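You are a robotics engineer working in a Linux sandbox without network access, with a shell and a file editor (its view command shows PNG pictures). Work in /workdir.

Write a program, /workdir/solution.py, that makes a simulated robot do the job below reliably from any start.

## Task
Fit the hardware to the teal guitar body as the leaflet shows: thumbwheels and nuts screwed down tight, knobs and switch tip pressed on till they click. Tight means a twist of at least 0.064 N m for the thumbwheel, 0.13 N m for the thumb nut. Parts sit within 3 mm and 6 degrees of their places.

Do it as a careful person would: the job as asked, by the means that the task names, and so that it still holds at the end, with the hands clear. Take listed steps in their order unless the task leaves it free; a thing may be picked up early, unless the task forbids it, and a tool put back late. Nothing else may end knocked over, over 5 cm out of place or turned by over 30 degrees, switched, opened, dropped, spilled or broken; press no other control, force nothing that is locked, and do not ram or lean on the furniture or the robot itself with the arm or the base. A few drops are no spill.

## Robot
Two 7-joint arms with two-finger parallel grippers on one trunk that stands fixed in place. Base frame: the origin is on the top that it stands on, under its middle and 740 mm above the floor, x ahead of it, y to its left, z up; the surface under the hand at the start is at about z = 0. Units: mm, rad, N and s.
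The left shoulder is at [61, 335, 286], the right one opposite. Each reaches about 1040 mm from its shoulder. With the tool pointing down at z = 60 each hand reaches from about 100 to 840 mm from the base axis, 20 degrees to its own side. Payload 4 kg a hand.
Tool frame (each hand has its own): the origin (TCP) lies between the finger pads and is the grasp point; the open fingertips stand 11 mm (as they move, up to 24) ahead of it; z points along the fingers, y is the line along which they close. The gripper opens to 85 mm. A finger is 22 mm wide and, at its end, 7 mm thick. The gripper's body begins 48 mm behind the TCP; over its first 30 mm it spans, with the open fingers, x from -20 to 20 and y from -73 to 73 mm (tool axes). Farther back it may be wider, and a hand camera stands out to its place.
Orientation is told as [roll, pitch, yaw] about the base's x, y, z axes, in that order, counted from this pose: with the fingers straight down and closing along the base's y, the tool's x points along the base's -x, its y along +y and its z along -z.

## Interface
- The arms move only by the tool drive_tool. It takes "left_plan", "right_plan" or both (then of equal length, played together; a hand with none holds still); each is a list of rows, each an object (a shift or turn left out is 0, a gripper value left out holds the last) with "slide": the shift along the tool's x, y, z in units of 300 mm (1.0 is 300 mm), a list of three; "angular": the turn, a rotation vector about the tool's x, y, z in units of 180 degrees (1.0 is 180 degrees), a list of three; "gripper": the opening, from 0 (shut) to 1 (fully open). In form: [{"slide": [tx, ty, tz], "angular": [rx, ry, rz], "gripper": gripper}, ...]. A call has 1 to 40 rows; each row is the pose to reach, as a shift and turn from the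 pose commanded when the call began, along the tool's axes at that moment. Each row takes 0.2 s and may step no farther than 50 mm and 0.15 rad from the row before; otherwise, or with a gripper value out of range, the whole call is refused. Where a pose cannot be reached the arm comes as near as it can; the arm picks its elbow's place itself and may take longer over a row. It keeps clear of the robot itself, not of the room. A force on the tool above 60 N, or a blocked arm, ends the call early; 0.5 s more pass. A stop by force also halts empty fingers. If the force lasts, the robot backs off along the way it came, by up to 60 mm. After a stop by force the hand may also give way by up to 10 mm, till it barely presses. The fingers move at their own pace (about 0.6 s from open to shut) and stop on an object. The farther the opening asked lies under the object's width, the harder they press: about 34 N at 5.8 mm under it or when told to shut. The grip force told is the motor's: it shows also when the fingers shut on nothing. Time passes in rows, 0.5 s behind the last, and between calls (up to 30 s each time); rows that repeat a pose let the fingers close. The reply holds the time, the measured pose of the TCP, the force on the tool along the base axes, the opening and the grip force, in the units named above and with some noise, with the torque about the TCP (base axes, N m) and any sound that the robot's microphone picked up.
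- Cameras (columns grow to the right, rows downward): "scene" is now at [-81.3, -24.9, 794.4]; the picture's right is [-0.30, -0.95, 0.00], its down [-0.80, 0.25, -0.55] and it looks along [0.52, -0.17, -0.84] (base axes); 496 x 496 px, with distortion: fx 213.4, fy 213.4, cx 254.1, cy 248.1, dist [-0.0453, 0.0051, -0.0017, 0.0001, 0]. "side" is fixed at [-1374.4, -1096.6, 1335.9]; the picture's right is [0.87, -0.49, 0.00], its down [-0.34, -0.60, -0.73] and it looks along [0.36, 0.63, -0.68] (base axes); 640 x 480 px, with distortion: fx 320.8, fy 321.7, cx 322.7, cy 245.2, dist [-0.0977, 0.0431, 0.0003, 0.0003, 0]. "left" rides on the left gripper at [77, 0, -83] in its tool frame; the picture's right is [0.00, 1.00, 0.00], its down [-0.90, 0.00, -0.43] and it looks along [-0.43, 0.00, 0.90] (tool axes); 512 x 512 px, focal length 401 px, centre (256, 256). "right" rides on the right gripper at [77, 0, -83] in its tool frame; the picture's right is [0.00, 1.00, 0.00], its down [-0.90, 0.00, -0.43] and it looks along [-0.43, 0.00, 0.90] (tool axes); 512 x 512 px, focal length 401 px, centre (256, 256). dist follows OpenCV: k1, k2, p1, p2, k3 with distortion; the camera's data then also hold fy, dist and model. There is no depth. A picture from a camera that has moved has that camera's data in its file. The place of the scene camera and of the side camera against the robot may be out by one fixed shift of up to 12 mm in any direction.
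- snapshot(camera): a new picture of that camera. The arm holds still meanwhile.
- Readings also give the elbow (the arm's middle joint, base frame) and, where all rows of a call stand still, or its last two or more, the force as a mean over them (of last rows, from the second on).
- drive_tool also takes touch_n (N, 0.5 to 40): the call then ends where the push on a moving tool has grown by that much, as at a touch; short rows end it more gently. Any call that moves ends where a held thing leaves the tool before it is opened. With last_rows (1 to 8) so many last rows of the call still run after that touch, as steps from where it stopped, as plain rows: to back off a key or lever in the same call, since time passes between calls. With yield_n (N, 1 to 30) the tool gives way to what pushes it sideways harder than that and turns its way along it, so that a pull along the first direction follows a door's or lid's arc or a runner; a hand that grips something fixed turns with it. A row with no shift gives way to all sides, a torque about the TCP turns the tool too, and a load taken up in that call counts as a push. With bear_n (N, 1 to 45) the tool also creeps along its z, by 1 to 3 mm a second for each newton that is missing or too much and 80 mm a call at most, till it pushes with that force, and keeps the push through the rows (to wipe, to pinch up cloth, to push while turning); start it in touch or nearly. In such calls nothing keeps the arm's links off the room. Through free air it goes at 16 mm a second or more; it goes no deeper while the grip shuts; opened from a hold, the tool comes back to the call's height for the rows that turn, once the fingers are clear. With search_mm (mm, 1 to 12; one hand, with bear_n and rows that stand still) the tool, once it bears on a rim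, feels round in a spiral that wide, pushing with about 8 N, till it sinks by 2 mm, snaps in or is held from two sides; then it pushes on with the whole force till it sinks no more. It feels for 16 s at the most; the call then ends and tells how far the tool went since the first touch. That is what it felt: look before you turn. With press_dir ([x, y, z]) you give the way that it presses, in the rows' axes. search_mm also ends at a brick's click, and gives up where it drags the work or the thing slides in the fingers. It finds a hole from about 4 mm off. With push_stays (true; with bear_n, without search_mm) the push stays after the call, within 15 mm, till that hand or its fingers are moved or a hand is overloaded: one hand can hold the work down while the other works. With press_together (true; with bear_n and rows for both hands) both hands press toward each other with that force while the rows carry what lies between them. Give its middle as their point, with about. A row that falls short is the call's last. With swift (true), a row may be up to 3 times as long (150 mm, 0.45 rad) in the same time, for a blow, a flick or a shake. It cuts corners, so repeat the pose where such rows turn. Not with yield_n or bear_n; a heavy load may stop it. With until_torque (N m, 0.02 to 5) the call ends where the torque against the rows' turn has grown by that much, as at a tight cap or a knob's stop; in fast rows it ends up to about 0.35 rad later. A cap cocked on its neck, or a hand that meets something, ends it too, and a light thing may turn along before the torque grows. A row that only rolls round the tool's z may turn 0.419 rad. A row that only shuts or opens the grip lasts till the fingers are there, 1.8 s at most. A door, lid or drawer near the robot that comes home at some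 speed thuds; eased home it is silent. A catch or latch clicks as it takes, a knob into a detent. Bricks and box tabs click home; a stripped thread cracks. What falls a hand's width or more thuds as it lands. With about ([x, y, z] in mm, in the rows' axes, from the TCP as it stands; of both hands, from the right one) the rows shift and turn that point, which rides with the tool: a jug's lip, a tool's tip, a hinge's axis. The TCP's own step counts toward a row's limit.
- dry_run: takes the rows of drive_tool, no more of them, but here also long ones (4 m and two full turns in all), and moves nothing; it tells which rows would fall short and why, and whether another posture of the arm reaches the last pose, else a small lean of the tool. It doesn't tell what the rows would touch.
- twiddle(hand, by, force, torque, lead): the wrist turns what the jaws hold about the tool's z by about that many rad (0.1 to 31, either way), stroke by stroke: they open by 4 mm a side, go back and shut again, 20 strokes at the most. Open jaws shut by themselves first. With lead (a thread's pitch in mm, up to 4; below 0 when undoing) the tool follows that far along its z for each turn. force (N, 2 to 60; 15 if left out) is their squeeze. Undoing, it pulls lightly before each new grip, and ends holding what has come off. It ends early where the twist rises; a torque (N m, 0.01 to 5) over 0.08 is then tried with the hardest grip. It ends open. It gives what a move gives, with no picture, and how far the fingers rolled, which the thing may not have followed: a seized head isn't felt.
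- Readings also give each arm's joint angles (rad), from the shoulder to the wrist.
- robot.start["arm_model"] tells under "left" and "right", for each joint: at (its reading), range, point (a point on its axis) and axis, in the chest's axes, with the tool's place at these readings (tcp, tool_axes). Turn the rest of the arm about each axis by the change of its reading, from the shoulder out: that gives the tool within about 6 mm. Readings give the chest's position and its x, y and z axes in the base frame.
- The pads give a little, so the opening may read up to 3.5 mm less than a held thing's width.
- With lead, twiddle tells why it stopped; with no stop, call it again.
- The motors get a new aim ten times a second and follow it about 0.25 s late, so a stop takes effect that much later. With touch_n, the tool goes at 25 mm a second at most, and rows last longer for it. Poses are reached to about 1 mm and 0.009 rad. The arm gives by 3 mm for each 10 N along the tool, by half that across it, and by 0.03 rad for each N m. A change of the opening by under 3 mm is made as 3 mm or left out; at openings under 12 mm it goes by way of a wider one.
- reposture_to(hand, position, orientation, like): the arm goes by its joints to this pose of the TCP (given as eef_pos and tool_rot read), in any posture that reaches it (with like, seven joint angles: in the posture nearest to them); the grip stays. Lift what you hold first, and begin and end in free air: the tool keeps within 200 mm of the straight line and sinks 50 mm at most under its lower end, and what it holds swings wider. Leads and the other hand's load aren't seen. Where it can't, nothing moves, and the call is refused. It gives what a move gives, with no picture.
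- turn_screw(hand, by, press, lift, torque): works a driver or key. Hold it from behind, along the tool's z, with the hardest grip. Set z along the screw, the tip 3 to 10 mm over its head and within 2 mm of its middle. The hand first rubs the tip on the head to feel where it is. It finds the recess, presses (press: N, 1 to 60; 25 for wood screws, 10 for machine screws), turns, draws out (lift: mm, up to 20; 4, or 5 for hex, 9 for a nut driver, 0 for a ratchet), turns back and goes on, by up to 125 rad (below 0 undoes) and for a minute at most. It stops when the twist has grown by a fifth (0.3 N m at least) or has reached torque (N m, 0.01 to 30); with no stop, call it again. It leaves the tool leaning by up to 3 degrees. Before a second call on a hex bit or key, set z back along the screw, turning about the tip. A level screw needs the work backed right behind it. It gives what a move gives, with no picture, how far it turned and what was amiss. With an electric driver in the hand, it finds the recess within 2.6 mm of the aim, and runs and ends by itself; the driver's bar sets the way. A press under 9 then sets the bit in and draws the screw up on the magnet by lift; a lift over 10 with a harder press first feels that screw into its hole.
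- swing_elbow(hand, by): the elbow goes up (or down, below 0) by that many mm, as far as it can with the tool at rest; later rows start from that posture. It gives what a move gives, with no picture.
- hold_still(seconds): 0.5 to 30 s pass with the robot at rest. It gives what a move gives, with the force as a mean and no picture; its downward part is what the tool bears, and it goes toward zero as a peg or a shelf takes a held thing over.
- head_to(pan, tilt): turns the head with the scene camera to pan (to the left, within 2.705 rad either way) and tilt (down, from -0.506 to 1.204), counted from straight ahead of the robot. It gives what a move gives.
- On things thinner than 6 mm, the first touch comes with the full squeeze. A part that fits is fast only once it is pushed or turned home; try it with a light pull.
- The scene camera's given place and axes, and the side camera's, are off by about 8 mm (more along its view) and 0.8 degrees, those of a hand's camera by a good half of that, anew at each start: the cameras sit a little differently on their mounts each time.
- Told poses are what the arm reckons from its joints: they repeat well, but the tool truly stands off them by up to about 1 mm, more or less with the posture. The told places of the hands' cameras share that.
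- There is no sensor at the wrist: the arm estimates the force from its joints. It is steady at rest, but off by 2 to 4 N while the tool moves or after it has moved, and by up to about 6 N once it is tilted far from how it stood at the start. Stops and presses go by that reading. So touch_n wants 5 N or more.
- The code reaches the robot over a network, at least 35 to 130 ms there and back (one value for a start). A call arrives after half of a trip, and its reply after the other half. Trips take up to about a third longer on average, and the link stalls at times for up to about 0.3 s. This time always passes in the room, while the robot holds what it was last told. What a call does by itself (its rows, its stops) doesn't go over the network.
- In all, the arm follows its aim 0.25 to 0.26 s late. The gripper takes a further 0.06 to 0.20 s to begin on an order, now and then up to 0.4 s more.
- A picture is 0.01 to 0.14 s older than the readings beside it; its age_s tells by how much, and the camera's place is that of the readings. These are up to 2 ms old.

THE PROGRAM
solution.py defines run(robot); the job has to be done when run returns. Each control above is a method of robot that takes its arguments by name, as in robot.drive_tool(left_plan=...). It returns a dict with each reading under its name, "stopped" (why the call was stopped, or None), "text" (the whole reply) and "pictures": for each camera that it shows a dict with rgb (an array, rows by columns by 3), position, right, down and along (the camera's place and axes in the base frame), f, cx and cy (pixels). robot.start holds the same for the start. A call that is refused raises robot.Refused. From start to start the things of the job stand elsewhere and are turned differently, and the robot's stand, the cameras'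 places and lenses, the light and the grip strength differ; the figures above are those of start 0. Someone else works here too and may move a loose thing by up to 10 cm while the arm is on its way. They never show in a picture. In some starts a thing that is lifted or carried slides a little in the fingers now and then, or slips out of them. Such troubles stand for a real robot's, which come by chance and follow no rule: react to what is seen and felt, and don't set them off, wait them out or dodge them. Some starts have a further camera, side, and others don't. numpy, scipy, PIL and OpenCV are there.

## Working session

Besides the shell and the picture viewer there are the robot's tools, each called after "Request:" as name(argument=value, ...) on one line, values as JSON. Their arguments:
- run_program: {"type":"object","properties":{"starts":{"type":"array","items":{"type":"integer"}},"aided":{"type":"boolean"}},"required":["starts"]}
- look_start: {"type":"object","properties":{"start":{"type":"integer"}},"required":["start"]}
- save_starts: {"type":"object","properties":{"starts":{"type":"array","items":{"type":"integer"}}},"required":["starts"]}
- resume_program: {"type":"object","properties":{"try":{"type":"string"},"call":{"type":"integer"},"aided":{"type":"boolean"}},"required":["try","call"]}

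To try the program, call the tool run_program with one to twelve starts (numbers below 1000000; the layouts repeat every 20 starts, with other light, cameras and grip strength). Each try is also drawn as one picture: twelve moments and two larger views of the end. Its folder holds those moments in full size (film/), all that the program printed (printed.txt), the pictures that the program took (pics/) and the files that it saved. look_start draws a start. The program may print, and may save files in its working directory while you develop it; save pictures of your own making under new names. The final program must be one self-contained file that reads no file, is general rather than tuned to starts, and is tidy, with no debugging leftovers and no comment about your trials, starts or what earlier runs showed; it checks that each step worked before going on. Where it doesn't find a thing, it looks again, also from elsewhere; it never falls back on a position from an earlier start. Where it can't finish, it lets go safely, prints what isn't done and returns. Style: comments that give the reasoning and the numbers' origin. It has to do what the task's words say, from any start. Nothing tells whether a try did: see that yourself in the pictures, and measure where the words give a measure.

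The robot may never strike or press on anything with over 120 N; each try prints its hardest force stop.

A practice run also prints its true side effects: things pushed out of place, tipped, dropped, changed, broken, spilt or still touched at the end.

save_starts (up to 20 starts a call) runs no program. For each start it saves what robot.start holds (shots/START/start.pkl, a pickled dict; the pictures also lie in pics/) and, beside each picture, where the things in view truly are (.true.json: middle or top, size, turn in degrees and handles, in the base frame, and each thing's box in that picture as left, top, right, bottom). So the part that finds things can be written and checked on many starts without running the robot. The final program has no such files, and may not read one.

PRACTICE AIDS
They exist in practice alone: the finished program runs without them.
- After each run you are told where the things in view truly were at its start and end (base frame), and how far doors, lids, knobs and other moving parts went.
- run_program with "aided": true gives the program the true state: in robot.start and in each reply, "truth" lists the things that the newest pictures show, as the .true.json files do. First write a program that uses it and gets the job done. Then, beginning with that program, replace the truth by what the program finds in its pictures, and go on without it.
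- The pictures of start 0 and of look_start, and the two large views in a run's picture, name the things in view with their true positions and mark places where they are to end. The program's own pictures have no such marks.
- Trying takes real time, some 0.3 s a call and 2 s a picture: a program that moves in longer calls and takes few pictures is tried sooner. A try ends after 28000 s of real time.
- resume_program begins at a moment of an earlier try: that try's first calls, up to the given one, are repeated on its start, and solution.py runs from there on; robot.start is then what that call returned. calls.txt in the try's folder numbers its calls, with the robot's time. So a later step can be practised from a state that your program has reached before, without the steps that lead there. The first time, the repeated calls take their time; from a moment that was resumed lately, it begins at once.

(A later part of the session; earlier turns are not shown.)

```bash
cd /workdir; tail -c +29001 src/j_bench.py; cat src/i_grips.py; head -c 14000 src/k_work.py
```

```text
   best = first(self.moves(part, [target] * (part.stands and not part.leans)))
        spots = self.free_spots(part, (part.middle + target.p) / 2)
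        # What cannot be stood up in one grip is first laid on its side where a hand can lean towards it,
        # or else taken as it is to where there is more room.
        offsets = [Pose()] + [kind.lying.offset] * (part.inverted and not part.overturned)
        offsets += [part.frame.inverse() @ part.pose] * (not part.stands)
        for extra, offset in enumerate(offsets, 1):
            if best is None or best.cost > EASY + extra:
                period = 2 * math.pi if abs(offset.R[2, 2]) < 0.5 else kind.period or 0.1
                layings = [upright(spot, yaw) @ offset for spot in spots for yaw in np.arange(0, period, math.pi / 4)]
                move = self.by_the_table(part, target, layings)
                if move and (best is None or move.cost + extra < best.cost):
                    best = move._replace(cost=move.cost + extra)
        return best

    def ways_out(self, part):
        """Straight ways over the table that leave a part with more room, as (cost, way)."""
        room, lengths = self.room, np.arange(0, 91, 6)
        things = self.things(part) + ROBOT_FEET + [room]
        points = part.pose.apply(part.kind.edges.points[::3]) * [1, 1, 0] + 3 * UP
        for angle in np.arange(24) * math.pi / 12:
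            ways = lengths[:, None] * turn_z(part.frame.yaw + angle)[:, 0]
            path = points + ways[:, None]
            gaps = np.min([thing.gaps(path, 0.1) for thing in things], 0)
            hits, on_mat = (gaps < 0).mean(1), room.grid.lookup(room.on_mat, path).any(1)
            # It must not run into more than it touches now, nor from the bare table against the mat's edge.
            free = np.cumsum((hits > hits[0] + 0.02) | (on_mat > on_mat[0])) == 0
            worth = (np.minimum(gaps.min(1), 30) + np.minimum(room.grid.lookup(room.flat, path).min(1), 15)
                     + np.minimum(room.gaps(path.mean(1) + 110 * UP, 65), 0) - lengths / 8)
            tipping = 20 * part.on_rim * abs(math.cos(angle)) * (lengths > 12)
            gain = (worth - worth[0] + tipping) * free
            if gain.max() > 2:
                # Pushed slantwise, a long part mostly just turns.
                yield bool(part.kind.period) * abs(math.sin(2 * angle)) - gain.max() / 10, ways[gain.argmax()]

    def best_shove(self, part):
        """The best push for a part that cannot be gripped where it is, from one tool pose to another, or None."""
        found, hand, obstacles = [], hand_balls(0), self.obstacles(part)
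        for (cost, way), arm in itertools.product(self.ways_out(part), self.arms):
            for more, start in self.ranked(arm, pushers(part, way), hand, obstacles + [part.prism()], 0, (0, 15, 40)):
                end = start.shifted(way + 10 * unit(way))
                if self.clearance(arm, straight(start, end, 5), hand, obstacles).min() > 0 and arm.strain(end) < 2:
                    found.append(Move(cost + more, arm, part, 0, start, end))
                    break
        return min(found, key=cost_of, default=None)


# ---------------------------------------------------------------- grips

SPARE = 10.0    # how much wider than a part the fingers open for it
QUARTER = math.pi / 2

# Where the fingers may close on a part, in its frame: the camera's heading, the width between the pads,
# the place between them, and how far above its underside the fingertips end. The cost ranks the choices.
Hold = collections.namedtuple('Hold', 'cost heading width x y low')
# The risk is what a grip costs more if the part is to go onto its seat with it, and not just onto the table.
Grip = collections.namedtuple('Grip', 'cost width tool risk')
Choice = collections.namedtuple('Choice', 'cost pose')
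LEANS = (0, 0.15, -0.15, 0.3, -0.3, 0.45, -0.45, 0.6, -0.6, 0.75, 0.9)


def holds(kind):
    if kind in (BRIDGE, TAILPIECE):
        return [Hold(abs(y) / 25, QUARTER, 2 * kind.half[0], 0, y, kind.low) for y in (0, -18, 18, -33, 33)]
    if kind in PICKUPS:
        return [Hold(0, QUARTER, 38, 0, 0, kind.low), Hold(0.2, 0, 70, 0, 0, kind.low)]
    if kind is RING:
        # Beside the bridge there is no room for a finger, so a ring may also go by its 10 mm end wall,
        # with the inner finger above the pickup.
        return ([Hold(abs(y) / 25, QUARTER, 48, 0, y, kind.low) for y in (0, -20, 20)]
                + [Hold(1.2 + abs(x) / 10, 0, 10.2, x, y, 4.5) for x in (0, -9, 9) for y in (-40.9, 40.9)]
                + [Hold(2.6, QUARTER, 4.3, x, y, 4.5) for x in (-21.9, 21.9) for y in (-20, 20)])
    if kind is GUARD:
        # One pad lies flat on its straight edge, 22 mm from its origin.
        return [Hold(abs(x) / 25, heading, width, x, 22 - width / 2, kind.low)
                for heading in (0, math.pi) for x, width in ((0, 45.4), (-30, 42.8), (25, 47))]
    # Next to a wall a round part is taken nearer to the pads' edge.
    return [Hold(min(abs(x) / 2, 3), 0, 2 * kind.outline[0, 0], x, 0, kind.low) for x in (0, -5, 5, -11, 11)]


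def end_holds(part):
    """Holds near one end of a long part, which leave the other end to the other hand."""
    kind = part.kind
    if kind is GUARD:
        return [hold._replace(y=-hold.y if part.inverted else hold.y) for hold in holds(kind) if hold.x]
    width, low = kind.height if part.lies else 2 * kind.half[0], max(kind.low, part.posture.height - 20)
    return [Hold(0, heading, width, 0, y, low) for heading in (-QUARTER, QUARTER) for y in (-23, 23)]


def lying_holds(kind):
    """Holds across and along a part that lies on its side."""
    across, low = 2 * (kind.half[1] if kind.period else kind.outline[0, 0]), max(1.3, kind.half[0] - 8)
    return [Hold(0, k * QUARTER, width, 0, 0, low) for k, width in enumerate([across, kind.height] * 2)]


def tool_for(hold, lean, corner):
    """The tool's pose with the pads' lowest corner at the hold's height, this far along the heading."""
    axes = tool_axes(hold.heading, lean)
    lowest = turn_z(hold.heading)[:, 0] * corner + [hold.x, hold.y, hold.low]
    return Pose(lowest - axes @ [-math.copysign(PAD_HALF, lean), 0, tip_reach(hold.width)], axes)


def sloped(tool, width, slope):
    """The tool turned about its fingertips till the line between them has this slope.

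    The lower finger stays as low as it was, counting its back, 13 mm out while it is open."""
    tips, closing = Pose(UP * tip_reach(width)), tool.R[:, 1]
    axes = turn((math.asin(closing[2]) - slope) * unit(np.cross(UP, closing))) @ tool.R
    rise = (width / 2 + 13) * abs(slope) - width / 2 * abs(closing[2])
    return Pose((tool @ tips).p + UP * rise, axes) @ tips.inverse()


def pushers(part, way):
    """Choices of pose for the shut fingers, 18 mm behind a part that is to go this way."""
    frame, choices = upright(part.middle * [1, 1, 0], math.atan2(way[1], way[0])), []
    points = frame.local(part.pose.apply(part.kind.edges.points))
    # The fingertips just clear the mat; behind an edge that stands higher they may clear the rest's foot or ribs.
    lows = MAT_TOP + np.array([13.1] if part.on_rim else [1.1, 5.1, 13.1])
    for y, low in itertools.product((0, -5, 5, -10, 10), lows):
        met = points[abs(points[:, 1] - y) < 14]
        back = met[:, 0].min()
        if abs(y) < np.ptp(points[:, 1]) / 3 and (low < 4 or met[met[:, 0] < back + 3, 2].max() > low + 3):
            # A fingertip that slopes up towards the part would ride over it.
            choices += [Choice(2 * abs(lean) + 4 * abs(y) / part.kind.radius + low / 10,
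                               frame @ tool_for(Hold(0, k * QUARTER, 0, back - 18, y, low), lean, corner))
                        for lean, corner in ((0, -11), (0.15, -11), (-0.15, 11), (0.3, 0), (-0.3, 0), (0.6, 0))
                        for k in range(4) if lean * math.cos(k * QUARTER) < 0.1]
    return choices


def gripped(tool, part):
    """The part's pose in the tool's frame once the pads have set it square between them."""
    held = tool.inverse() @ part.pose
    closing = held.R[1]
    square = unit(closing * ([0, 0, 1] if abs(closing[2]) > 0.7 else [1, 1, 0]))
    pivot = Pose((0, held.local(UP * tip_reach(0))[1] * bool(part.kind.period), part.kind.height / 2))
    return held @ pivot @ Pose(R=turn(np.cross(square, closing))) @ pivot.inverse()


def grips(part, by_an_end=False):
    """The ways to grip a part, in its level frame, the best first."""
    kind, found = part.kind, []
    on_side = part.lies and not by_an_end
    # The fingertips reach 3 mm down a standing part, or half way; at a lying one 2 mm past its axis.
    highest = kind.half[0] - 2 if on_side else max(part.posture.height - 3, part.posture.height / 2)
    choices = lying_holds(kind) if on_side else end_holds(part) if by_an_end else holds(kind)
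    # Raised by 2.2 mm the fingertips clear the mat's edge beside a part on the bare table.
    # They reach past a thin part's underside only while it lies on its rest.
    rises = (0, 1.3, 1.1 - kind.low) if kind.rest else (0, 2.2, 4)
    for hold, rise in itertools.product(choices, rises):
        hold = hold._replace(cost=hold.cost + rise / 4, low=hold.low + rise)
        # At a thin part's mere edge a leaning pad touches in one point: the pickguard droops, the switch ring escapes.
        shallow = kind.rest and hold.low > 0
        if hold.low > highest:
            continue
        for lean in (0,) if shallow and kind is SWITCH_RING else LEANS:
            # A leaning pad reaches deepest at its corner. That is brought near the middle, where the pad's
            # edge is then at most 1.8 mm higher.
            corner = -math.copysign(min(6, 1.8 / math.tan(abs(lean))) if lean else PAD_HALF, lean)
            # A round part is touched only at its middle, so the pad has to cover that.
            inset = -(corner + hold.x) * math.copysign(1, lean)
            if kind.period or 0.5 < inset < 17.5 and hold.low + inset * math.tan(abs(lean)) < highest + 1.1:
                cost = hold.cost + 0.3 * bool(lean) + 2.5 * abs(lean)
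                risk = math.inf if abs(lean) > 0.6 else 3 if shallow and lean else 0
                found.append(Grip(cost, hold.width, tool_for(hold, lean, corner), risk))
        if on_side and hold.heading == math.pi:
            # Taken at 62 degrees towards its underside, it stands when the hand leans 28 degrees the other way.
            # The pads cover 6.5 mm of a round part's length and stay clear of the table both times.
            cover = kind.height / 2 if kind.period else 6.5
            for lean in (1.08, 0.96, 0.84):
                corner = cover - kind.height / 2 - (kind.half[0] - hold.low) / math.tan(lean)
                cost = hold.cost + 0.5 + 3 * (1.08 - lean)
                found.append(Grip(cost, hold.width, tool_for(hold, lean, corner), math.inf))
    return sorted(found, key=lambda grip: grip.cost)


# ---------------------------------------------------------------- measuring from near

HOVER = 22.0    # how far over a thing the hand stops to look
# Shifts of the hand for a second picture, the best first. Set back by 55 mm the camera is nearly over the thing.
SIDE_STEPS = [(-55, 0, 5), (-55, 0, 40), (-30, 45, 25), (-30, -45, 25), (0, 45, 40), (0, -45, 40), (45, 0, 40),
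              (0, 0, 70)]


class Inspector(Bench):
    """Measures parts and seats with the camera of the hand that is going to work on them."""

    def hover_over(self, part, pose):
        """pose raised till the fingertips are HOVER above the part."""
        return pose.shifted(UP * (part.prism().top + HOVER - pose.apply([0, 0, tip_reach(0)])[2]))

    def look_twice(self, arm, hover, points, but=None):
        """Two pictures of these points for depth, the second from hover.

        The tool's axes stay as they will be for the work, so that errors of arm and camera cancel."""
        heading = turn_z(math.atan2(hover.R[1, 0], hover.R[0, 0]))
        poses = [hover.shifted(heading @ shift) for shift in SIDE_STEPS]
        views = self.look_from(arm, [Choice(k / 2 + 5 * (1 - share), pose) for k, (pose, share)
                                     in enumerate(zip(poses, arm.would_show(poses, points))) if share > 0.2])
        self.go(arm, hover, but)
        return views + [arm.look()]

    def missing(self, part):
        self.parts.remove(part)
        self.phantoms.append(part)
        print(f'The {part.kind.name} is not at {part.middle[:2].round()}; looking for it.')
        self.seek(part.kind, part.middle)

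    def refit_loose(self, arm, part, hover):
        """Measure a loose part. Returns the picture from hover, or None if the part is not there."""
        kind, before, doubts = part.kind, part.pose, self.doubts(part)
        views = self.look_twice(arm, hover, before.apply(kind.corners), part)
        floor = self.room.floor(part.middle)
        match = part.measure(views, kind.edges, 6, span(1.5, 1.5), floor).mean()
        if len(kind.marks) and not part.lies:
            # Glare may hide the marks too, but then their edges still match.
            marked = any(shows_marks(view, kind, part.frame) for view in views)
            if marked if part.inverted else not marked and match < 0.6:
                part.swap_ends()
                match = part.measure(views, kind.edges, 3, span(1.5, 1.5), floor).mean()
        paint = max(paint_fits(view, part.posture, part.frame) for view in views)
        log('loose', kind.name, 'at', part.middle, 'off', part.pose.p - before.p, round(wrap(part.pose.yaw - before.yaw), 3), 'match', match, 'paint', round(paint, 2))  # DEV
        log_fit(views, kind, part.pose)  # DEV
        if match > 0.5 and part.stands and self.mistaken(part, views):
            return None
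        # Good fits match by 0.65 and more. What has been found here a second time is believed more readily.
        if match < (0.35 if doubts else 0.5) or paint < 0.3 * (match < 0.7 or not doubts):
            part.pose = before
            self.missing(part)
            return None
        if kind in PRESSED_ON and not part.lies:
            if all(part.shows_hole(view, 0 if part.inverted else kind.height) for view in views) != part.inverted:
                part.swap_ends()
        return views[-1]

    def mistaken(self, part, views):
        """Whether it has the colours of the kind with the same outline, which glare hides from afar."""
        def paint(kind):
            return np.mean([paint_fits(view, kind.standing, part.frame) for view in views])

        twin = first(kind for kind in LEAFLET_ORDER if kind is not part.kind and kind.radius == part.kind.radius)
        if twin is None or paint(twin) < paint(part.kind) + 0.3 or not self.free_seats(twin):
            return False
        log('mistaken', part.kind.name, paint(part.kind), paint(twin))  # DEV
        # If that makes one too many of that kind, the others are in doubt and will be looked for anew.
        if sum(other.kind is twin for other in self.parts) == len(twin.seats):
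            self.parts = [other for other in self.parts if other.kind is not twin or other.seat is not None]
        part.kind = twin
        self.ground(part)
        return True

    def look_closely(self, part, headings):
        """refit_loose with the camera towards one of these headings; beside the body from higher up."""
        opening, place = min(2 * part.kind.radius + 30, FULL_OPEN), upright(part.middle, part.frame.yaw)
        poses = [self.hover_over(part, place @ Pose(R=tool_axes(heading, lean)) @ Pose(-UP * 24))
                 for heading in headings for lean in (-0.25, 0)]
        for rise in (0, 30):
            with contextlib.suppress(OutOfReach):
                arm, hover = self.handiest([pose.shifted(rise * UP) for pose in poses], hand_balls(opening),
                                           self.obstacles(part))
                arm.grip(opening)
                return self.refit_loose(arm, part, hover)
        raise OutOfReach(f'neither hand gets over the {part.kind.name}')

    def tell_ends(self, part):
        """Look at one end of a lying part to see whether that is the one with the hole, if a hand gets there."""
        kind, part.ends_tried = part.kind, True
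        view = self.look_closely(part, [end + skew for end in (0, math.pi) for skew in (0, -0.3, 0.3, -0.55, 0.55)])
        if view is not None:
            facing_top = part.pose.local(view.camera.p)[2] > 0
            if part.shows_hole(view, kind.height * facing_top) == facing_top:
                part.swap_ends()
            part.ends_known = True
            self.ground(part)

    def refit_held(self, arm, view):
        """Measure how the part sits between the pads, where it may have slid or turned. Returns the match."""
        kind, tool = arm.load.kind, view.tool
        pads = tool @ Pose(UP * (tip_reach(arm.width) - 4))
        own = pads.inverse() @ tool @ arm.held
        normal = unit(np.cross(tool.R[:, 1], pads.p - view.camera.p))
        axes = np.column_stack([normal, tool.R[:, 1], np.cross(normal, tool.R[:, 1])])
        # One picture does not tell how far away the part is, so that is left out of the fit.
        skew = 0.01 * bool(kind.period)
        fits = []
        for pitch, play in (((0,), 0.002), (span(0.44, 0.04), 0.03)):
            spread = [1, 0.6, 0.02, skew, play, skew]
            pose, _ = locate([view], kind.edges.moved(own), pads, spread, axes, x=span(8), pitch=pitch)
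            # The grip is known to 0.35 mm. What the part is off by more, it has slid downwards.
            off = (pose.p - pads.p) @ normal
            way = 0.35 ** 2 * normal + max(0, 4 * off ** 2 - 0.35 ** 2) * normal[2] * UP
            pose = pose.shifted(off * (way / (way @ normal) - normal))
            fits.append(locate([view], kind.edges.moved(own), pose, spread, axes))
        log('held', kind.name, *[x for pose, match in fits for x in (pads.local(pose.p), Rotation.from_matrix(pads.R.T @ pose.R).as_rotvec(degrees=True), match, '|')])  # DEV
        (straight_on, plain_match), (turned, match) = fits
        arm.held = gripped(tool, Part(kind, (turned if match[0] > plain_match[0] + 0.1 else straight_on) @ own))
        log_fit([view], kind, tool @ arm.held)  # DEV
        return max(match[0], plain_match[0])

    def landmarks(self, views):
        """The edges of the body and of the fitted parts that these pictures can show."""
        fitted = [part for part in self.parts if part.seat is not None]
        shapes = [(None, LANDMARKS.moved(self.body))] + [(part, part.kind.proud.moved(part.pose)) for part in fitted]
        kept = []
        for owner, edges in shapes:
            rays = np.array([unit(view.camera.p - edges.points) for view in views])
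            points = edges.points + rays * np.array([0, 3, 7, 12, 18, 26])[:, None, None, None]
            shown = np.any([view.shows(view.project(edges.points)) for view in views], 0)
            for part in fitted:
                if part is not owner:
                    shown &= part.prism().gaps(points, 0.01).min((0, 1)) > 0
            kept.append(edges[shown])
        return join(kept)

    def refit_body(self, views, seat, kind, poses, least=0.45):
        """Measure the body's pose at a seat, past a part of this kind with these poses in the pictures.

        Returns whether it is about where it was."""
        views = [copy.copy(view) for view in views]
        for view, pose in zip(views, poses):
            view.usable = view.usable.copy()
            for corners in kind.blocks:
                view.hide(pose.apply(corners), 4)
        at = self.body @ seat
        edges = self.landmarks(views).moved(at.inverse())
        found, match = locate(views, edges, at, [1, 1, 1, 0, 0, 0.01],
                              x=span(4), y=span(4), z=span(1), yaw=span(0.01, 0.01))
        log('body', 'off', found.p - at.p, round(np.degrees(wrap(found.yaw - at.yaw)), 2), 'match', match, 'points', len(edges.points))  # DEV
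        if match.max() >= least:
            self.set_body(found @ seat.inverse())
        return match.max() >= least

    def regain_body(self, arm):
        """Find the body from above, and then its fittings. Returns whether it has been moved."""
        before, views = self.body, self.refind_body(arm)
        views += self.look_from(arm, [Choice(abs(lean - 0.3), aimed(self.body.p, heading, lean, 260))
                                      for heading in np.arange(12) * math.pi / 6 for lean in (0, 0.3, 0.6)])
        if views:
            edges = self.landmarks(views).moved(self.body.inverse())
            found, _ = locate(views, edges, self.body, [1, 1, 1, 0, 0, 0.01],
                              x=span(9, 1.5), y=span(9, 1.5), yaw=span(0.06, 0.012))
            log('regained', found.p - before.p, np.degrees(found.yaw - before.yaw), _)  # DEV
            self.set_body(found)
        distance, angle = before.gap(self.body)
        return distance > 3 or angle > 0.02

    def home_for(self, part, seat):
        """Of the poses on the seat that look alike, the one that is nearest to the part's."""
        return min((self.body @ seat @ alike for alike in part.kind.alike), key=lambda pose: pose.gap(part.pose)[1])

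    def examine(self, arm, hover, part, seat):
        """Measure where a part is on its seat, and count it as fitted if all is right."""
        kind = part.kind
        views = self.look_twice(arm, hover, part.pose.apply(kind.corners), part)
        if not self.refit_body(views, seat, kind, [part.pose] * 2) and self.regain_body(arm):
            raise Trouble('the body has been moved')
        part.pose = home = self.home_for(part, seat)
        match = part.measure(views, kind.proud, 2, np.arange(-2, kind.entry - seat.p[2] + 2), home.p[2] - 1)
        off, angle = home.local(part.pose.p), home.gap(part.pose)[1]
        log('seat', kind.name, 'off', off, 'angle', round(np.degrees(angle), 1), 'match', match)  # DEV
        log_fit(views, kind, part.pose)  # DEV
        if match.mean() < 0.4:
            self.missing(part)
        # Of the 3 mm and 6 degrees allowed, 0.6 mm and 2 degrees are left for the measurement's own error.
        elif np.linalg.norm(off * [1, 1, off[2] > 0]) < 2.4 and angle < 0.07:
            if part.fast or kind not in (*THREADS, *PRESSED_ON):
                part.home, part.seat = seat, self.body.inverse() @ part.pose


# ---------------------------------------------------------------- the work

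STAND_OFF = 150.0   # how far back one hand waits before it takes a part from the other


def corner_first(kind, entry, held):
    """Tool poses that hook a pickup into its cavity or a ring over its pickup, from where their rims are level.

    They have 0.6 mm of play a side, and caught on a rim they turn in the fingers and wedge. Tilted, one
    corner enters with 2 mm to spare; laid against its mate it then guides the rest as the part levels out."""
    level, side = entry @ held, -1 if kind is RING else 1
    # The corner that is away from the hand, so that the tilt lifts the hand and stands it up.
    x, y, _ = np.where(level.local(entry.apply(-UP * 100)) < 0, 1, -1)
    corner = Pose((19 * x, 35 * y, 0))
    steps = (1, -1.5, 3), (1, -1.5, -2.5), (1, 1.3, -2.5), (0.5, 1.3, -2.5), (0, 1.3, -2.5), (0, 0, -4)
    return [level @ corner @ Pose((side * out * x, side * out * y, z), turn(tilt * np.array([-0.065 * y, 0.11 * x, 0])))
            @ corner.inverse() @ held.inverse() for tilt, out, z in steps]


class Fitter(Inspector):
    """Picks, places, screws and presses, and looks whether each has worked."""

    # ---- taking and putting down

    def take(self, move):
        """Returns whether the hand now holds the part."""
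        arm, part = move.arm, move.part
        planned, bearing = part.frame, (part.posture, part.leans)
        arm.grip(move.width + SPARE)
        if self.refit_loose(arm, part, self.hover_over(part, move.pick)) is None:
            return False
        pick = part.frame @ planned.inverse() @ move.pick
        # A slight tilt is not in the frame, but tells at the end of a long part.
        out = pick.apply(UP * tip_reach(move.width)) - part.middle
        pick = pick.shifted(UP * (out @ (part.frame.R[:, 2] - part.up)))
        distance, angle = pick.gap(move.pick)
        if distance > 4 or angle > 0.1 or (part.posture, part.leans) != bearing:
            self.ground(part)
            return False
        part.misses += 1
        with self.attempt(arm, pick):
            if not arm.can_follow(straight(arm.aim, pick)):
                raise OutOfReach(f'the {arm.name} arm does not get down to the {part.kind.name}')
            above = self.hover_over(part, pick).p[2] - HOVER - pick.p[2]
            arm.approach(pick, (above + 11, above + 3))
            unloaded = arm.lift
            short = arm.feel(pick, step=3)
            log('down', round(short, 2), arm.pose.p - pick.p, 'lift', arm.lift)  
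```

```bash
cd /workdir; tail -c +14001 src/k_work.py
```

```text
# DEV
            if short > 2:
                raise Trouble(f'the fingers met something {short:.0f} mm above the grip on the {part.kind.name}')
            arm.grip(move.width + 4)
            tips = pick.apply(hand_balls(move.width)[:, :3])[:, 2].min()
            if part.kind.rest and tips > part.pose.apply(part.kind.corners)[:, 2].min():
                # Off its rest, a thin part is held only by fingertips that slide along the ground.
                arm.feel(pick.shifted(-UP * 4), step=1)
                log('floor', arm.pose.p - pick.p, arm.lift - unloaded)  # DEV
                arm.ease(unloaded)
            self.shut(arm, part, move.width, pick)
        arm.slide(arm.aim.shifted(UP * 36))
        return True

    @staticmethod
    def shut(arm, part, width, pick):
        arm.grip(0)
        arm.settle()
        log('shut', round(arm.width, 1), 'of', width, 'moved', arm.pose.p - pick.p, 'lift', arm.lift)  # DEV
        # The pads give, so the opening reads up to 3.5 mm less than the width.
        if not -4.5 < arm.width - width < 2:
            raise Trouble(f'the fingers shut to {arm.width:.0f} mm on a {part.kind.name} of {width:.0f} mm')
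        # The pads bring the part to their middle; the other two ways it stays as the hand met it.
        arm.load, arm.across, arm.holding = part, width, arm.width
        arm.held = gripped(pick, part).shifted(arm.pose.local(pick.p) * [1, 0, 1])

    def let_go(self, arm):
        """Open the fingers and go straight up, clear of the part."""
        part, arm.load = arm.load, None
        part.pose, part.ends_tried, part.tries, part.misses = arm.pose @ arm.held, False, 0, 0
        arm.grip(arm.across + SPARE)
        arm.slide(self.hover_over(part, arm.aim))

    def put_down(self, arm, target):
        """Stand or lay what the hand holds on the table."""
        part = arm.load
        _, pose = self.placing(arm, part.kind, arm.held, arm.across, target, self.obstacles())
        if pose is None:
            raise Trouble(f'there is no room to put the {part.kind.name} down')
        release = pose @ arm.held
        self.go(arm, pose.shifted(UP * 40))
        self.refit_held(arm, arm.look())
        pose = release @ arm.held.inverse()
        arm.approach(pose, (18, 6))
        unloaded = arm.lift
        arm.feel(pose.shifted(-UP * 1.2))
        log('put down', round(arm.pose.p[2] - pose.p[2] + 1.2, 2), arm.lift - unloaded)  # DEV
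        arm.ease(unloaded)
        self.let_go(arm)
        part.pose = Pose(part.pose.p, release.R).shifted(UP * (self.room.floor(part.middle) - part.frame.p[2]))

    def set_aside(self, arm):
        """Put what the hand holds down wherever there is room, upright if the grip allows."""
        kind, spots = arm.load.kind, self.free_spots(arm.load, (arm.pose.p + arm.shoulder) / 2)
        for posture, spot, k in itertools.product((kind.standing, kind.lying, kind.inverted), spots, range(4)):
            if arm.load is not None:
                with contextlib.suppress(Trouble):
                    self.put_down(arm, upright(spot, k * QUARTER) @ posture.offset)
                arm.check_load()

    def shove(self, move):
        """Push a part over the table with the shut fingertips, and see where it has got to."""
        arm, start = move.arm, move.pick
        rows = straight(start, move.target, 4)
        arm.grip(0)
        with self.attempt(arm, start):
            self.go(arm, start.shifted(UP * 40))
            arm.approach(start, (18, 6))
            unloaded, low = arm.lift, start.apply(hand_balls(0)[:, :3])[:, 2].min() < 4
            if arm.feel(start.shifted(-UP * 6 * low)) > 1 + 6 * low:
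                raise Trouble(f'the fingers do not get down behind the {move.part.kind.name}')
            arm.ease(unloaded)
        if low:
            # They keep 0.8 mm above the ground that they have touched, and step up or down at the mat's edge.
            tips = np.array([row.apply(UP * tip_reach(0)) for row in rows])
            floors = MAT_TOP * (Prism(self.room.mat, BODY_TOP, 13).gaps(tips, 0.1) < 0)
            rises = arm.aim.p[2] - start.p[2] + 0.8 + floors - floors[0]
            rows = [row.shifted(UP * rise) for row, rise in zip(rows, rises)]
        arm.drive(rows, touch_n=12)
        log('shoved', move.part.kind.name, 'from', start.p, 'by', move.target.p - start.p, 'went', arm.pose.p - start.p)  # DEV
        arm.slide(arm.aim.shifted(UP * 40))
        self.missing(move.part)

    def meeting(self, giver):
        """Where the held part can be passed on: the giver's pose, and the other hand's grip from the part's top."""
        taker, held, mine = self.other(giver), giver.held, hand_balls(giver.width, SPARE)

        def cost(grip):
            theirs = hand_balls(grip.width, SPARE)
            between = (held @ grip.tool).apply(theirs[:, :3])[:, None] - mine[:, :3]
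            return grip.cost - min((np.linalg.norm(between, axis=-1) - theirs[:, 3:] - mine[:, 3]).min(), 20) / 5

        grip = min(grips(Part(giver.load.kind, Pose()), True), key=cost)
        steps = np.arange(16) * math.pi / 8
        turns = [turn_z(yaw) @ turn_y(tilt) @ tool_axes(roll) for yaw in steps for tilt in steps[1:5] for roll in steps]
        options = []
        for place, axes in itertools.product(((420, 0, 200), (450, 130, 330), (450, -130, 330)), turns):
            pose = Pose(place, axes)
            stops = [(arm, tool @ Pose(-UP * back)) for back in (0, STAND_OFF)
                     for arm, tool in ((giver, pose), (taker, pose @ held @ grip.tool))]
            # Neither hand points upwards or reaches across from the other's side.
            if all(stop.R[2, 2] < 0.2 and arm.side * stop.R[1, 2] < 0.05 for arm, stop in stops):
                strain = sum(arm.strain(stop) for arm, stop in stops)
                options += [(strain + place[2] / 100 + self.bad_luck(giver, pose), pose, stops)] * (strain < math.inf)
        obstacles = self.obstacles()
        for _, pose, stops in sorted(options, key=lambda option: option[0]):
            if all(self.clearance(arm, [stop], mine, obstacles, 10)[0] > 0 for arm, stop in stops):
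                return pose, grip
        raise Trouble(f'there is no room to turn the {giver.load.kind.name} over')

    def hand_over(self, giver):
        """Turn a long part the right way up: the other hand takes it from its top and puts it down."""
        part, taker = giver.load, self.other(giver)
        pose, grip = self.meeting(giver)
        self.go(giver, pose)
        self.refit_held(giver, giver.look())
        part.pose = giver.pose @ giver.held
        pick = part.pose @ grip.tool
        taker.grip(grip.width + SPARE)
        with self.attempt(giver, pose):
            self.travel(taker, pick @ Pose(-UP * STAND_OFF))
            try:
                taker.slide(pick @ Pose(-UP * 35))
                taker.settle()
                taker.feel(pick, step=3)
                log('met', taker.pose.local(pick.p), np.degrees(taker.pose.gap(pick)[1]), taker.read('contact_force'))  # DEV
                if taker.pose.gap(pick)[0] > 2.5:
                    raise Trouble(f'the {taker.name} hand does not get round the {part.kind.name}')
                self.shut(taker, part, grip.width, pick)
                giver.load = None
            finally:
                # Whichever hand does not have the part backs out.
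                leaving = giver if taker.load is part else taker
                leaving.grip(max(leaving.width, grip.width) + SPARE)
                leaving.slide(leaving.aim @ Pose(-UP * STAND_OFF))
        self.set_aside(taker)

    # ---- fitting

    def line_up(self, arm, seat):
        """Bring the held part over its seat and measure both. Returns the tool pose at which to let go."""
        kind, least = arm.load.kind, 0.45
        for _ in range(4):
            # If need be the fingers do without their own margin of 1 mm; the obstacles keep theirs.
            pose = first(self.placing(arm, kind, arm.held, arm.across, self.body @ seat, self.obstacles(), margin).pose
                         for margin in (0, -0.9))
            if pose is None:
                raise Trouble(f'the {kind.name} cannot be brought to its seat in this grip')
            release = self.body.inverse() @ pose @ arm.held
            hover = pose.shifted(UP * (max(kind.entry, 8) + HOVER - release.p[2]))
            views = self.look_twice(arm, hover, (self.body @ seat).apply(kind.corners))
            if self.refit_held(arm, views[-1]) < 0.1:
                raise Trouble(f'the {kind.name} is not to be seen between the fingertips')
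            if not self.refit_body(views, seat, kind, [view.tool @ arm.held for view in views], least):
                # If it is where it was after all, the pictures are merely poor.
                least = 0.45 if self.regain_body(arm) else 0.2
                continue
            goal = self.body @ release @ arm.held.inverse()
            distance, angle = goal.gap(pose)
            if distance < 5 and angle < 0.08:
                return goal
        raise Trouble(f'the {kind.name} and its seat are not seen clearly enough')

    def insert(self, arm, seat):
        """Lower the held part onto its seat, press it on if it is of that kind, and let go."""
        part, kind = arm.load, arm.load.kind
        goal = self.line_up(arm, seat)

        def depth(pose):
            return kind.entry - self.body.local((pose @ arm.held).p)[2]

        entry, full = goal.shifted(UP * depth(goal)), kind.entry - seat.p[2]
        # A threaded part stops where its thread begins, and one that is pressed on 2 mm before its click.
        wanted = min(depth(goal), full - THREADS.get(kind, 2 * (kind in PRESSED_ON))) - 1.2
        arm.approach(entry, (16, 11, 7, 3.5))
        unloaded, arm.heard_click = arm.lift, False
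        log('above', arm.pose.p - entry.p, np.degrees(arm.pose.gap(goal)[1]), 'depth wanted', wanted)  # DEV
        lead_in = corner_first(kind, entry, arm.held) if kind in (*PICKUPS, RING) else []
        arm.feel(*lead_in, goal.shifted(-UP * 1.2))
        log('lowered', arm.pose.p - entry.p, np.degrees(arm.pose.gap(goal)[1]), 'depth', depth(arm.pose), 'force', arm.read('contact_force'), 'lift', arm.lift - unloaded)  # DEV
        # What is 5 mm into its guide finds the rest of the way by itself.
        if depth(arm.pose) < min(wanted, 5):
            arm.slide(Pose(arm.aim.p, goal.R))
            arm.push(10, search_mm=6 if self.bad_luck(arm, goal) else 4)
            log('searched', arm.pose.p - entry.p, 'depth', depth(arm.pose), 'force', arm.read('contact_force'))  # DEV
            if kind.period:
                # The hand also sinks if a long part is caught at one end and turns between the pads.
                self.refit_held(arm, arm.look())
            if depth(arm.pose) < min(wanted, 5) or (arm.pose @ arm.held).R[2, 2] < math.cos(0.08):
                self.failures.append((arm, goal))
                arm.ease(unloaded)
                arm.slide(arm.aim.shifted(UP * HOVER))
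                raise Trouble(f'the {kind.name} does not go onto its seat')
        # The pads hold about 27 N along the fingers; off its shaft, so much would turn the part over.
        for force in (19, 26):
            if kind in PRESSED_ON and not arm.heard_click and (force < 20 or depth(arm.pose) > wanted):
                arm.push(force)
                log('pressed', force, 'depth', depth(arm.pose), arm.heard_click)  # DEV
        arm.ease(unloaded)
        part.fast = kind in PRESSED_ON and arm.heard_click
        log('eased', 'depth', depth(arm.pose), 'lift', arm.lift - unloaded)  # DEV
        self.let_go(arm)
        self.examine(arm, arm.aim, part, seat)

    def started(self, kind, seat):
        """The part that is on this seat's guide and only needs screwing or pressing home, if any."""
        # What does not go home in so many tries is taken off again, unless it is screwed fast.
        most = 2 if kind in (*THREADS, *PRESSED_ON) else 1
        for part in self.parts:
            if part.kind is kind and part.seat is None and (part.tries < most or part.fast and kind in THREADS):
                home = self.home_for(part, seat)
                (x, y, z), angle = home.local(part.pose.p), home.gap(part.pose)[1]
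                if math.hypot(x, y) < 2.5 + kind.radius / 30 and z < kind.entry - seat.p[2] - 1 and angle < 0.25:
                    return part
        return None

    def come_over(self, part, seat, poses, width):
        """Bring a hand over a started part and look again. Returns the arm and the best of these poses."""
        before = part.pose.p
        try:
            arm, pose = self.handiest(poses, hand_balls(width, SPARE), self.obstacles(part))
        except OutOfReach:
            part.tries += 1
            raise
        arm.grip(2 * part.kind.radius + SPARE)
        self.examine(arm, self.hover_over(part, pose), part, seat)
        return arm, pose.shifted(part.pose.p - before)

    def tighten(self, part, seat):
        kind, hold = part.kind, holds(part.kind)[0]
        poses = [upright(part.pose.p) @ alike @ tool_for(hold, 0, -PAD_HALF) for alike in kind.alike]
        arm, pose = self.come_over(part, seat, poses, hold.width)
        if self.started(kind, seat) is not part:
            return
        part.tries += 1
        pose.p[:2] = self.body.apply(seat.p)[:2]
        way = max(0, self.body.local(part.pose.p)[2] - seat.p[2])
        arm.approach(pose, (kind.height + 14, kind.height + 7, kind.height + 2))
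        if arm.feel(pose, step=3) > 2:
            raise Trouble(f'the fingers do not get round the {kind.name}')
        turns, stopped = 0.0, None
        for _ in range(round(way / PITCH) + 5):
            # One turn a call. The arm does not follow steps as fine as the thread, so it is set down in between.
            before, stopped = stopped, arm.call('twiddle', hand=arm.name, by=2 * math.pi, lead=PITCH, force=25,
                                                torque=TORQUES[kind])
            rolled = float(re.search(r'fingers rolled: *(-?[\d.]+)', arm.reply['text']).group(1))
            turns += rolled / (2 * math.pi)
            arm.settle()
            log('twiddled', rolled, stopped, 'off', arm.pose.p - pose.p, 'way', way, 'width', arm.width, 'F', arm.read('contact_force'))  # DEV
            # A single stop may be a mere snag; tight is what stops again without turning on.
            if before and stopped and rolled < 0.3:
                part.fast = 'torque' in stopped
                break
            axes = turn_z(arm.pose.yaw - pose.yaw) @ pose.R
            arm.slide(Pose(pose.p - UP * min(turns * PITCH, way), axes))
        arm.grip(2 * kind.radius + SPARE)
        arm.slide(self.hover_over(part, arm.aim))
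        self.examine(arm, self.hover_over(part, pose), part, seat)
        if way < 2 and not stopped:
            # Its two faces look alike, but upside down it slides over the thread and spins on its seat.
            part.swap_ends()

    def press_home(self, part, seat):
        """Press with the shut fingertips: hard on a part that has not clicked, lightly on one that hangs."""
        kind, clicks = part.kind, part.kind in PRESSED_ON
        spots = part.pose.apply(lifted(kind.outline * (0 if clicks else 0.85), kind.height))
        spots = spots[np.argsort(-spots[:, 2])[:1 if clicks else 2]]
        poses = [tool_for(Hold(0, heading, 0, *spot), lean, 0 if lean else -PAD_HALF) for spot in spots
                 for heading in np.arange(12) * math.pi / 6 for lean in (0, 0.15, 0.3)]
        arm, pose = self.come_over(part, seat, poses, 0)
        if self.started(kind, seat) is not part:
            return
        part.tries += 1
        arm.grip(0)
        arm.approach(pose, (12, 4))
        unloaded = arm.lift
        arm.feel(pose.shifted(-UP * 6))
        arm.push(36 if clicks else 8)
        log('pressed home', arm.pose.p - pose.p, arm.heard_click)  # DEV
        arm.ease(unloaded)
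        arm.slide(self.hover_over(part, arm.aim))
        # Having borne more than any push fit needs, it is judged by its height alone.
        part.fast = clicks
        arm.grip(2 * kind.radius + SPARE)
        self.examine(arm, arm.aim, part, seat)

    # ---- the job

    def reconsider(self, part):
        """A part that no hand can take may be a look-alike or lie otherwise, or more pictures may open a way."""
        self.look_round(part)
        try:
            self.look_closely(part, np.arange(16) * math.pi / 8)
        except OutOfReach:
            self.missing(part)

    def step_towards(self, kind, seat):
        """Do the next thing that brings a part of this kind nearer to being fitted."""
        for arm in self.arms:
            if arm.load is not None:
                return self.insert(arm, seat)
        part = self.started(kind, seat)
        if part is not None:
            return (self.tighten if kind in THREADS else self.press_home)(part, seat)
        loose = [part for part in self.parts if part.kind is kind and part.seat is None]
        if not loose:
            return self.seek(kind)
        for part in loose:
            if part.inverted and kind in REVERSIBLE:
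                part.swap_ends()
            if part.lies and kind in PRESSED_ON and not part.ends_known and not part.ends_tried:
                return self.tell_ends(part)
        # One that lies on the body goes first, as it may be in the way; then one that has fallen, maybe on the other.
        on_body = [part for part in loose if part.middle[2] > BODY_TOP - 10]
        fallen = [part for part in loose if self.displaced(part) and part not in on_body]
        groups = on_body, fallen, [part for part in loose if part not in on_body + fallen]
        moves = first(list(filter(None, (self.next_move(part, seat) for part in group))) for group in groups)
        move = min(moves or [], key=cost_of, default=None)
        part = move.part if move else first(groups)[0]
        shove = (part.misses > 1 or part.on_rim) and part not in on_body and self.best_shove(part)
        if shove:
            return self.shove(shove)
        if move is None:
            part.misses += 2
            self.reconsider(part)
            raise Trouble(f'no hand had room to take a {kind.name}')
        log('move', kind.name, move.arm.name, 'cost', round(move.cost, 2), 'w', move.width, 'lean', round(math.asin(move.pick.R[2, 0]), 2), 'from', move.part.middle, 'to', move.target.p)  # DEV
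        passing = move.target is move.part.pose
        if not self.take(move):
            return None
        if move.target.gap(self.body @ seat)[0] < 1:
            return self.insert(move.arm, seat)
        if passing:
            return self.hand_over(move.arm)
        return self.put_down(move.arm, move.target)

    def recover(self, arm, regrip):
        """After trouble: look for what has fallen, and get an empty hand up out of whatever it is in."""
        arm.settle()
        part = arm.load
        if arm.lost_load:
            arm.load, part.pose = None, arm.pose @ arm.held
            self.parts.remove(part)
            arm.slide(arm.aim.shifted(UP * 30 * (arm.aim.p[2] < 130)))
            self.seek(part.kind, part.middle)
        elif part is not None and (regrip or not part.stands):
            self.set_aside(arm)
        elif part is None and not arm.parked and arm.aim.p[2] < 130:
            arm.grip(arm.width + SPARE)
            arm.slide(arm.aim.shifted(UP * 40))

    def fit(self, kind, seat):
        troubles = 0
        for _ in range(36):
            if seat not in self.free_seats(kind):
                return
            log_step(self, kind, seat)  # DEV
            try:
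                self.step_towards(kind, seat)
            except Trouble as trouble:
                log('TROUBLE', trouble)  # DEV
                troubles += 1
                if troubles > 11:
                    raise
                print(f'Trying again: {trouble}.')
                for arm in self.arms:
                    with contextlib.suppress(Trouble):
                        self.recover(arm, troubles % 2 == 0)
        raise Trouble(f'the {kind.name} does not end up fitted')

    def finish(self):
        """Put down whatever is still held, take the hands away and tell what is not done."""
        for arm in self.arms:
            with contextlib.suppress(Trouble):
                if arm.load is not None:
                    self.set_aside(arm)
            if arm.lost_load:
                arm.load = None
        for arm in self.arms * 2:
            with contextlib.suppress(Trouble):
                self.park(arm)
        undone = [kind.name for kind in LEAFLET_ORDER for _ in self.free_seats(kind)]
        print('Not done: ' + ', '.join(undone) + '.' if undone else 'All parts are fitted.')


def run(robot):
    fitter = Fitter(robot)
    try:
        fitter.survey()
        for kind in LEAFLET_ORDER:
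            for seat in kind.seats:
                fitter.fit(kind, seat)
    except Trouble as trouble:
        print(f'Stopped: {trouble}.')
    finally:
        fitter.finish()
```

```bash
cd /workdir; cat dev/t_r2.py; echo ------; cat dev/t_r4.py; echo ------; cat dev/t_r3.py; echo -----; cat dev/rv.py; cat dev/case.sh; ls | head -80
```

```text
import sys; sys.path.insert(0,'/workdir/dev')
from sim import *
import t_map
def one(a):
    name,n,ns,near=a
    R=Run(name); b=from_step(R,n); setup()
    if ns:
      for arm in b.arms: arm.load=None
      b.parts=[p for p in b.parts if not (p.kind is SWITCH_RING)]; b.phantoms=[]
      it=iter([R[n] for n in ns]); b.overview=lambda arm,spot:[v for v in [next(it,None)] if v]
      t=time.process_time()
      try: b.seek(SWITCH_RING,np.array(near))
      except Trouble as e: OUT.append(str(e))
      print(name+'\n'+'\n'.join(OUT)+' %.1fs'%(time.process_time()-t),flush=True)
    else:
      for p in b.parts:
        if p.inverted: p.swap_ends()
    b.failures=[]
    t_map.state=lambda a:b
    return t_map.one(name)
from multiprocessing import Pool
t_map.save(Pool(2,maxtasksperchild=1).map(one,[('023_start84',105,range(107,129),(450.,-400,50)),('023_start99',125,range(127,149),(360.,-187,50)),('023_start81',90,(),0),('023_start81',153,(),0)],1))
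------
import sys; sys.path.insert(0,'/workdir/dev')
from sim import *
R=Run('023_start91'); b=from_step(R,123); setup()
for arm in b.arms: arm.load=None
b.parts=[p for p in b.parts if not (p.kind is TIP)]; b.phantoms=[]
it=iter([R[n] for n in range(125,147)]); b.overview=lambda arm,spot:[v for v in [next(it,None)] if v]
b.seek(TIP,np.array([300.,-150,0])); print('\n'.join(OUT))
------
import sys; sys.path.insert(0,'/workdir/dev')
from sim import *
import re
def one(a):
    """Replay the first rounds of each logged seek after a drop and compare with the truth."""
    name=a; R=Run(name); B=Fitter(Fake); B.body=Pose(*R.state['body']); lines=open(R.d+'/log.txt').read().split('\n'); out=[]
    for i,l in enumerate(lines):
        m=re.match(r' *\d+ #(\d+) === DROP (.*) row',l)
        if not m: continue
        n,kind=int(m.group(1)),KINDS[m.group(2)]
        j=next((j for j in range(i,len(lines)) if ' truth ' in lines[j]),None)
        if j is None: continue
        seeks=[int(re.match(r' *\d+ #(\d+)',x).group(1)) for x in lines[i:j] if ' seek ' in x]
        old=[x for x in lines[i:j] if ' found ' in x]
        if not seeks or not old: continue
        at=np.array([float(x) for x in re.search(r'\[(.*?)\]',old[0]).group(1).split()])
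        if B.things()[0].gaps(at[None]*[1,1,0],0.1)[0]>29 or at[2]>45: continue
        b=from_step(R,seeks[-1]); setup(); OUT.clear()
        if b.things()[0].gaps(at[None]*[1,1,0],0.1)[0]>29 or at[2]>45: continue
        for arm in b.arms: arm.load=None
        b.parts=[p for p in b.parts if not (p.kind is kind and math.dist(p.middle,at)<6)]; b.phantoms=[]
        it=iter([R[k] for k in range(n+1,seeks[-1]+1)]); b.overview=lambda arm,spot:[v for v in [next(it,None)] if v]
        try: b.seek(kind,at)
        except Trouble as e: OUT.append(str(e))
        out.append('%s #%d old: %d rounds %s | new: %d rounds %s'%(name,n,len(seeks),old[0][11:],sum(o.startswith('seek') for o in OUT),OUT[-1]))
    return out
from multiprocessing import Pool
for o in Pool(2,maxtasksperchild=1).imap(one,sys.argv[1:]): print('\n'.join(o),flush=True)
-----
"""Views of a run: R=load('012_start9'); R[n] is a View."""
from ds import *
import json,os
from mont import mont
def stream(f):
    out=[]
    if not os.path.exists(f): return out
    with open(f,'rb') as h:
        while True:
            try: out.append(pickle.load(h))
            except EOFError: return out
class Run:
    def __init__(s,name):
        s.d=glob.glob('/workdir/runs/'+name+'*')[0] if not os.path.isdir('/workdir/runs/'+name) else '/workdir/runs/'+name
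        s.meta={m['n']:m for m in stream(s.d+'/views.pkl')}
        s.fits=stream(s.d+'/fits.pkl')
        s.state=pickle.load(open(s.d+'/state.pkl','rb')) if os.path.exists(s.d+'/state.pkl') else None
        s.files=[(f,json.load(open(f[:-3]+'json'))) for f in sorted(glob.glob(s.d+'/pics/*.png'),key=lambda f:int(os.path.basename(f).split('_')[0])) if ('left' in f or 'right' in f) and not os.path.basename(f).startswith('000_')]
    def file(s,n):
        m=s.meta[n]
        if n<=len(s.files) and np.linalg.norm(np.array(s.files[n-1][1]['position'])-m['told'][0])<0.3: return s.files[n-1][0]
        c=[(np.linalg.norm(np.array(j['position'])-m['told'][0])+0.001*abs(k+1-n),f) for k,(f,j) in enumerate(s.files)]
        d,f=min(c); assert d<1,('no picture',n); return f
    def __getitem__(s,n):
        m=s.meta[n]; p,R=m['told']
        v=View(dict(rgb=cv2.imread(s.file(n))[...,::-1],position=p,right=R[:,0],down=R[:,1],along=R[:,2],f=m['focal'][0],fy=m['focal'][1],cx=m['centre'][0],cy=m['centre'][1]))
        k=int(m['arm']=='right')
        v.remount(m['mount'] if np.any(m['mount']) or not s.state else s.state['mounts'][k]); v.grey=m['grey'] if m['grey'] is not None or not s.state else s.state['greys'][k]
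        v.tool=Pose(*m['tool']); v.n=n; v.meta=m
        for c in hand_corners(m['w']): v.hide(v.tool.apply(c))
        return v
KINDS={k.name:k for k in LEAFLET_ORDER}
def crop(v,at,half=60,zoom=4,edges=(),gamma=1.0):
    c=v.project(np.array(at,float)); x0,y0=int(c[0])-half,int(c[1])-half
    im=(255*(v.rgb[...,::-1]/255)**gamma).astype(np.uint8)
    M=np.array([[zoom,0,-x0*zoom+(zoom-1)/2],[0,zoom,-y0*zoom+(zoom-1)/2]],float)
    im=cv2.warpAffine(im,M,(2*half*zoom,)*2,flags=cv2.INTER_CUBIC)
    for e,col in zip(edges,[(0,0,255),(0,255,0),(255,0,255)]):
        for p in v.project(e.points[e.seen_from(v.camera.p)]):
            q=M@[p[0],p[1],1]; cv2.circle(im,(int(round(q[0])),int(round(q[1]))),1,col,-1)
    cv2.putText(im,'#%d'%v.n,(3,14),0,0.5,(0,255,255),1)
    return im

class Fake:
    """Enough of a robot for planning."""
    class Refused(Exception): pass
    start={f'{n}_{k}':v for n in('left','right') for k,v in (('eef_pos',[0,0,0]),('tool_rot',[0,0,0]),('gripper_width',85))}
    start['pictures']={n:dict(rgb=np.zeros((512,512,3)),position=[0,0,0],right=[1,0,0],down=[0,1,0],along=[0,0,1],f=401,cx=256,cy=256) for n in ('left','right')}
def set_pose(arm,pose,w=None):
    r=arm.reply=dict(arm.reply); n=arm.name
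    r[n+'_eef_pos']=pose.p; r[n+'_tool_rot']=Rotation.from_matrix(pose.R@np.diag([-1.,1,-1])).as_euler('xyz')
    r[n+'_joint angles']=arm.joints_for(pose); r[n+'_elbow']=arm.elbow_for(pose)[1]; arm.aim=pose
    if w is not None: r[n+'_gripper_width']=w
def offline(b):
    for a in b.arms:
        a.can_follow=lambda rows:True; a.raise_elbow=lambda:None; a.settle=lambda:None
        def drive(rows,opening=None,a=a,**o): set_pose(a,rows[-1],opening); a.last=rows
        a.drive=drive
    return b
def from_survey(R):
    b=Fitter(Fake); s=R.state; b.body=Pose(*s['body']); b.parts=[Part(KINDS[k],Pose(p,Rm)) for k,p,Rm in s['parts']]
    b.overviews=[R[n] for n in R.meta if R.meta[n]['grey'] is None]
    for a,m,g in zip(b.arms,s['mounts'],s['greys']): a.mount=m; a.grey=g; set_pose(a,a.parking()); a.parked=True
    b.first_views=list(b.overviews); b.origins=[p.prism() for p in b.parts]; b.map_room(); b.adopt([],1); b.room=None; b.map_room(); return offline(b)

def from_step(R,n):
    """The state at the last step that began at or before picture n."""
    s=[s for s in stream(R.d+'/steps.pkl') if s['n']<=n][-1]; b=from_survey(R); P=lambda x:x and Pose(*x)
    def part(d):
        p=Part(KINDS[d['kind']],P(d['pose'])); p.ends_known=d['ends_known']; p.fast=d['fast']; p.tries=d.get('tries',0); p.seat=P(d['seat']); p.home=None if d['home'] is None else p.kind.seats[d['home']]; return p
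    extra=len(s['overviews'])>len(b.overviews)
    b.body=P(s['body']); b.parts=[part(d) for d in s['parts']]; b.phantoms=[part(d) for d in s['phantoms']]; b.failures=[(b.arms[x[0]],P(x[1])) for x in s['failures'] if isinstance(x[0],int)]
    if extra: b.overviews=[R[k] for k in s['overviews']]; b.map_room()
    for a,d in zip(b.arms,s['arms']):
        a.reply=d['reply']; a.aim=P(d['aim']); a.parked=d['parked']; a.load=None if d['load'] is None else b.parts[d['load']]; a.held=P(d['held']); a.holding=d['holding']; a.across=a.holding+1
    b.kind=KINDS[s['kind']]; b.seat=b.kind.seats[s['seat']]
    return b
#!/bin/bash
# case.sh RUN_START kind [lines] [width]: the log from the first drop of that kind
awk -v k="=== DROP $2" 'index($0,k){p=1} p' /workdir/runs/$1/log.txt | grep -v -E "dry run|touch_n|by way of|swing_elbow|--- |TROUBLE the .* dropped|held |body off| above | eased " | head -n ${3:-20} | cut -c1-${4:-170}
dev
pics
runs
shots
solution.py
src
start0
```

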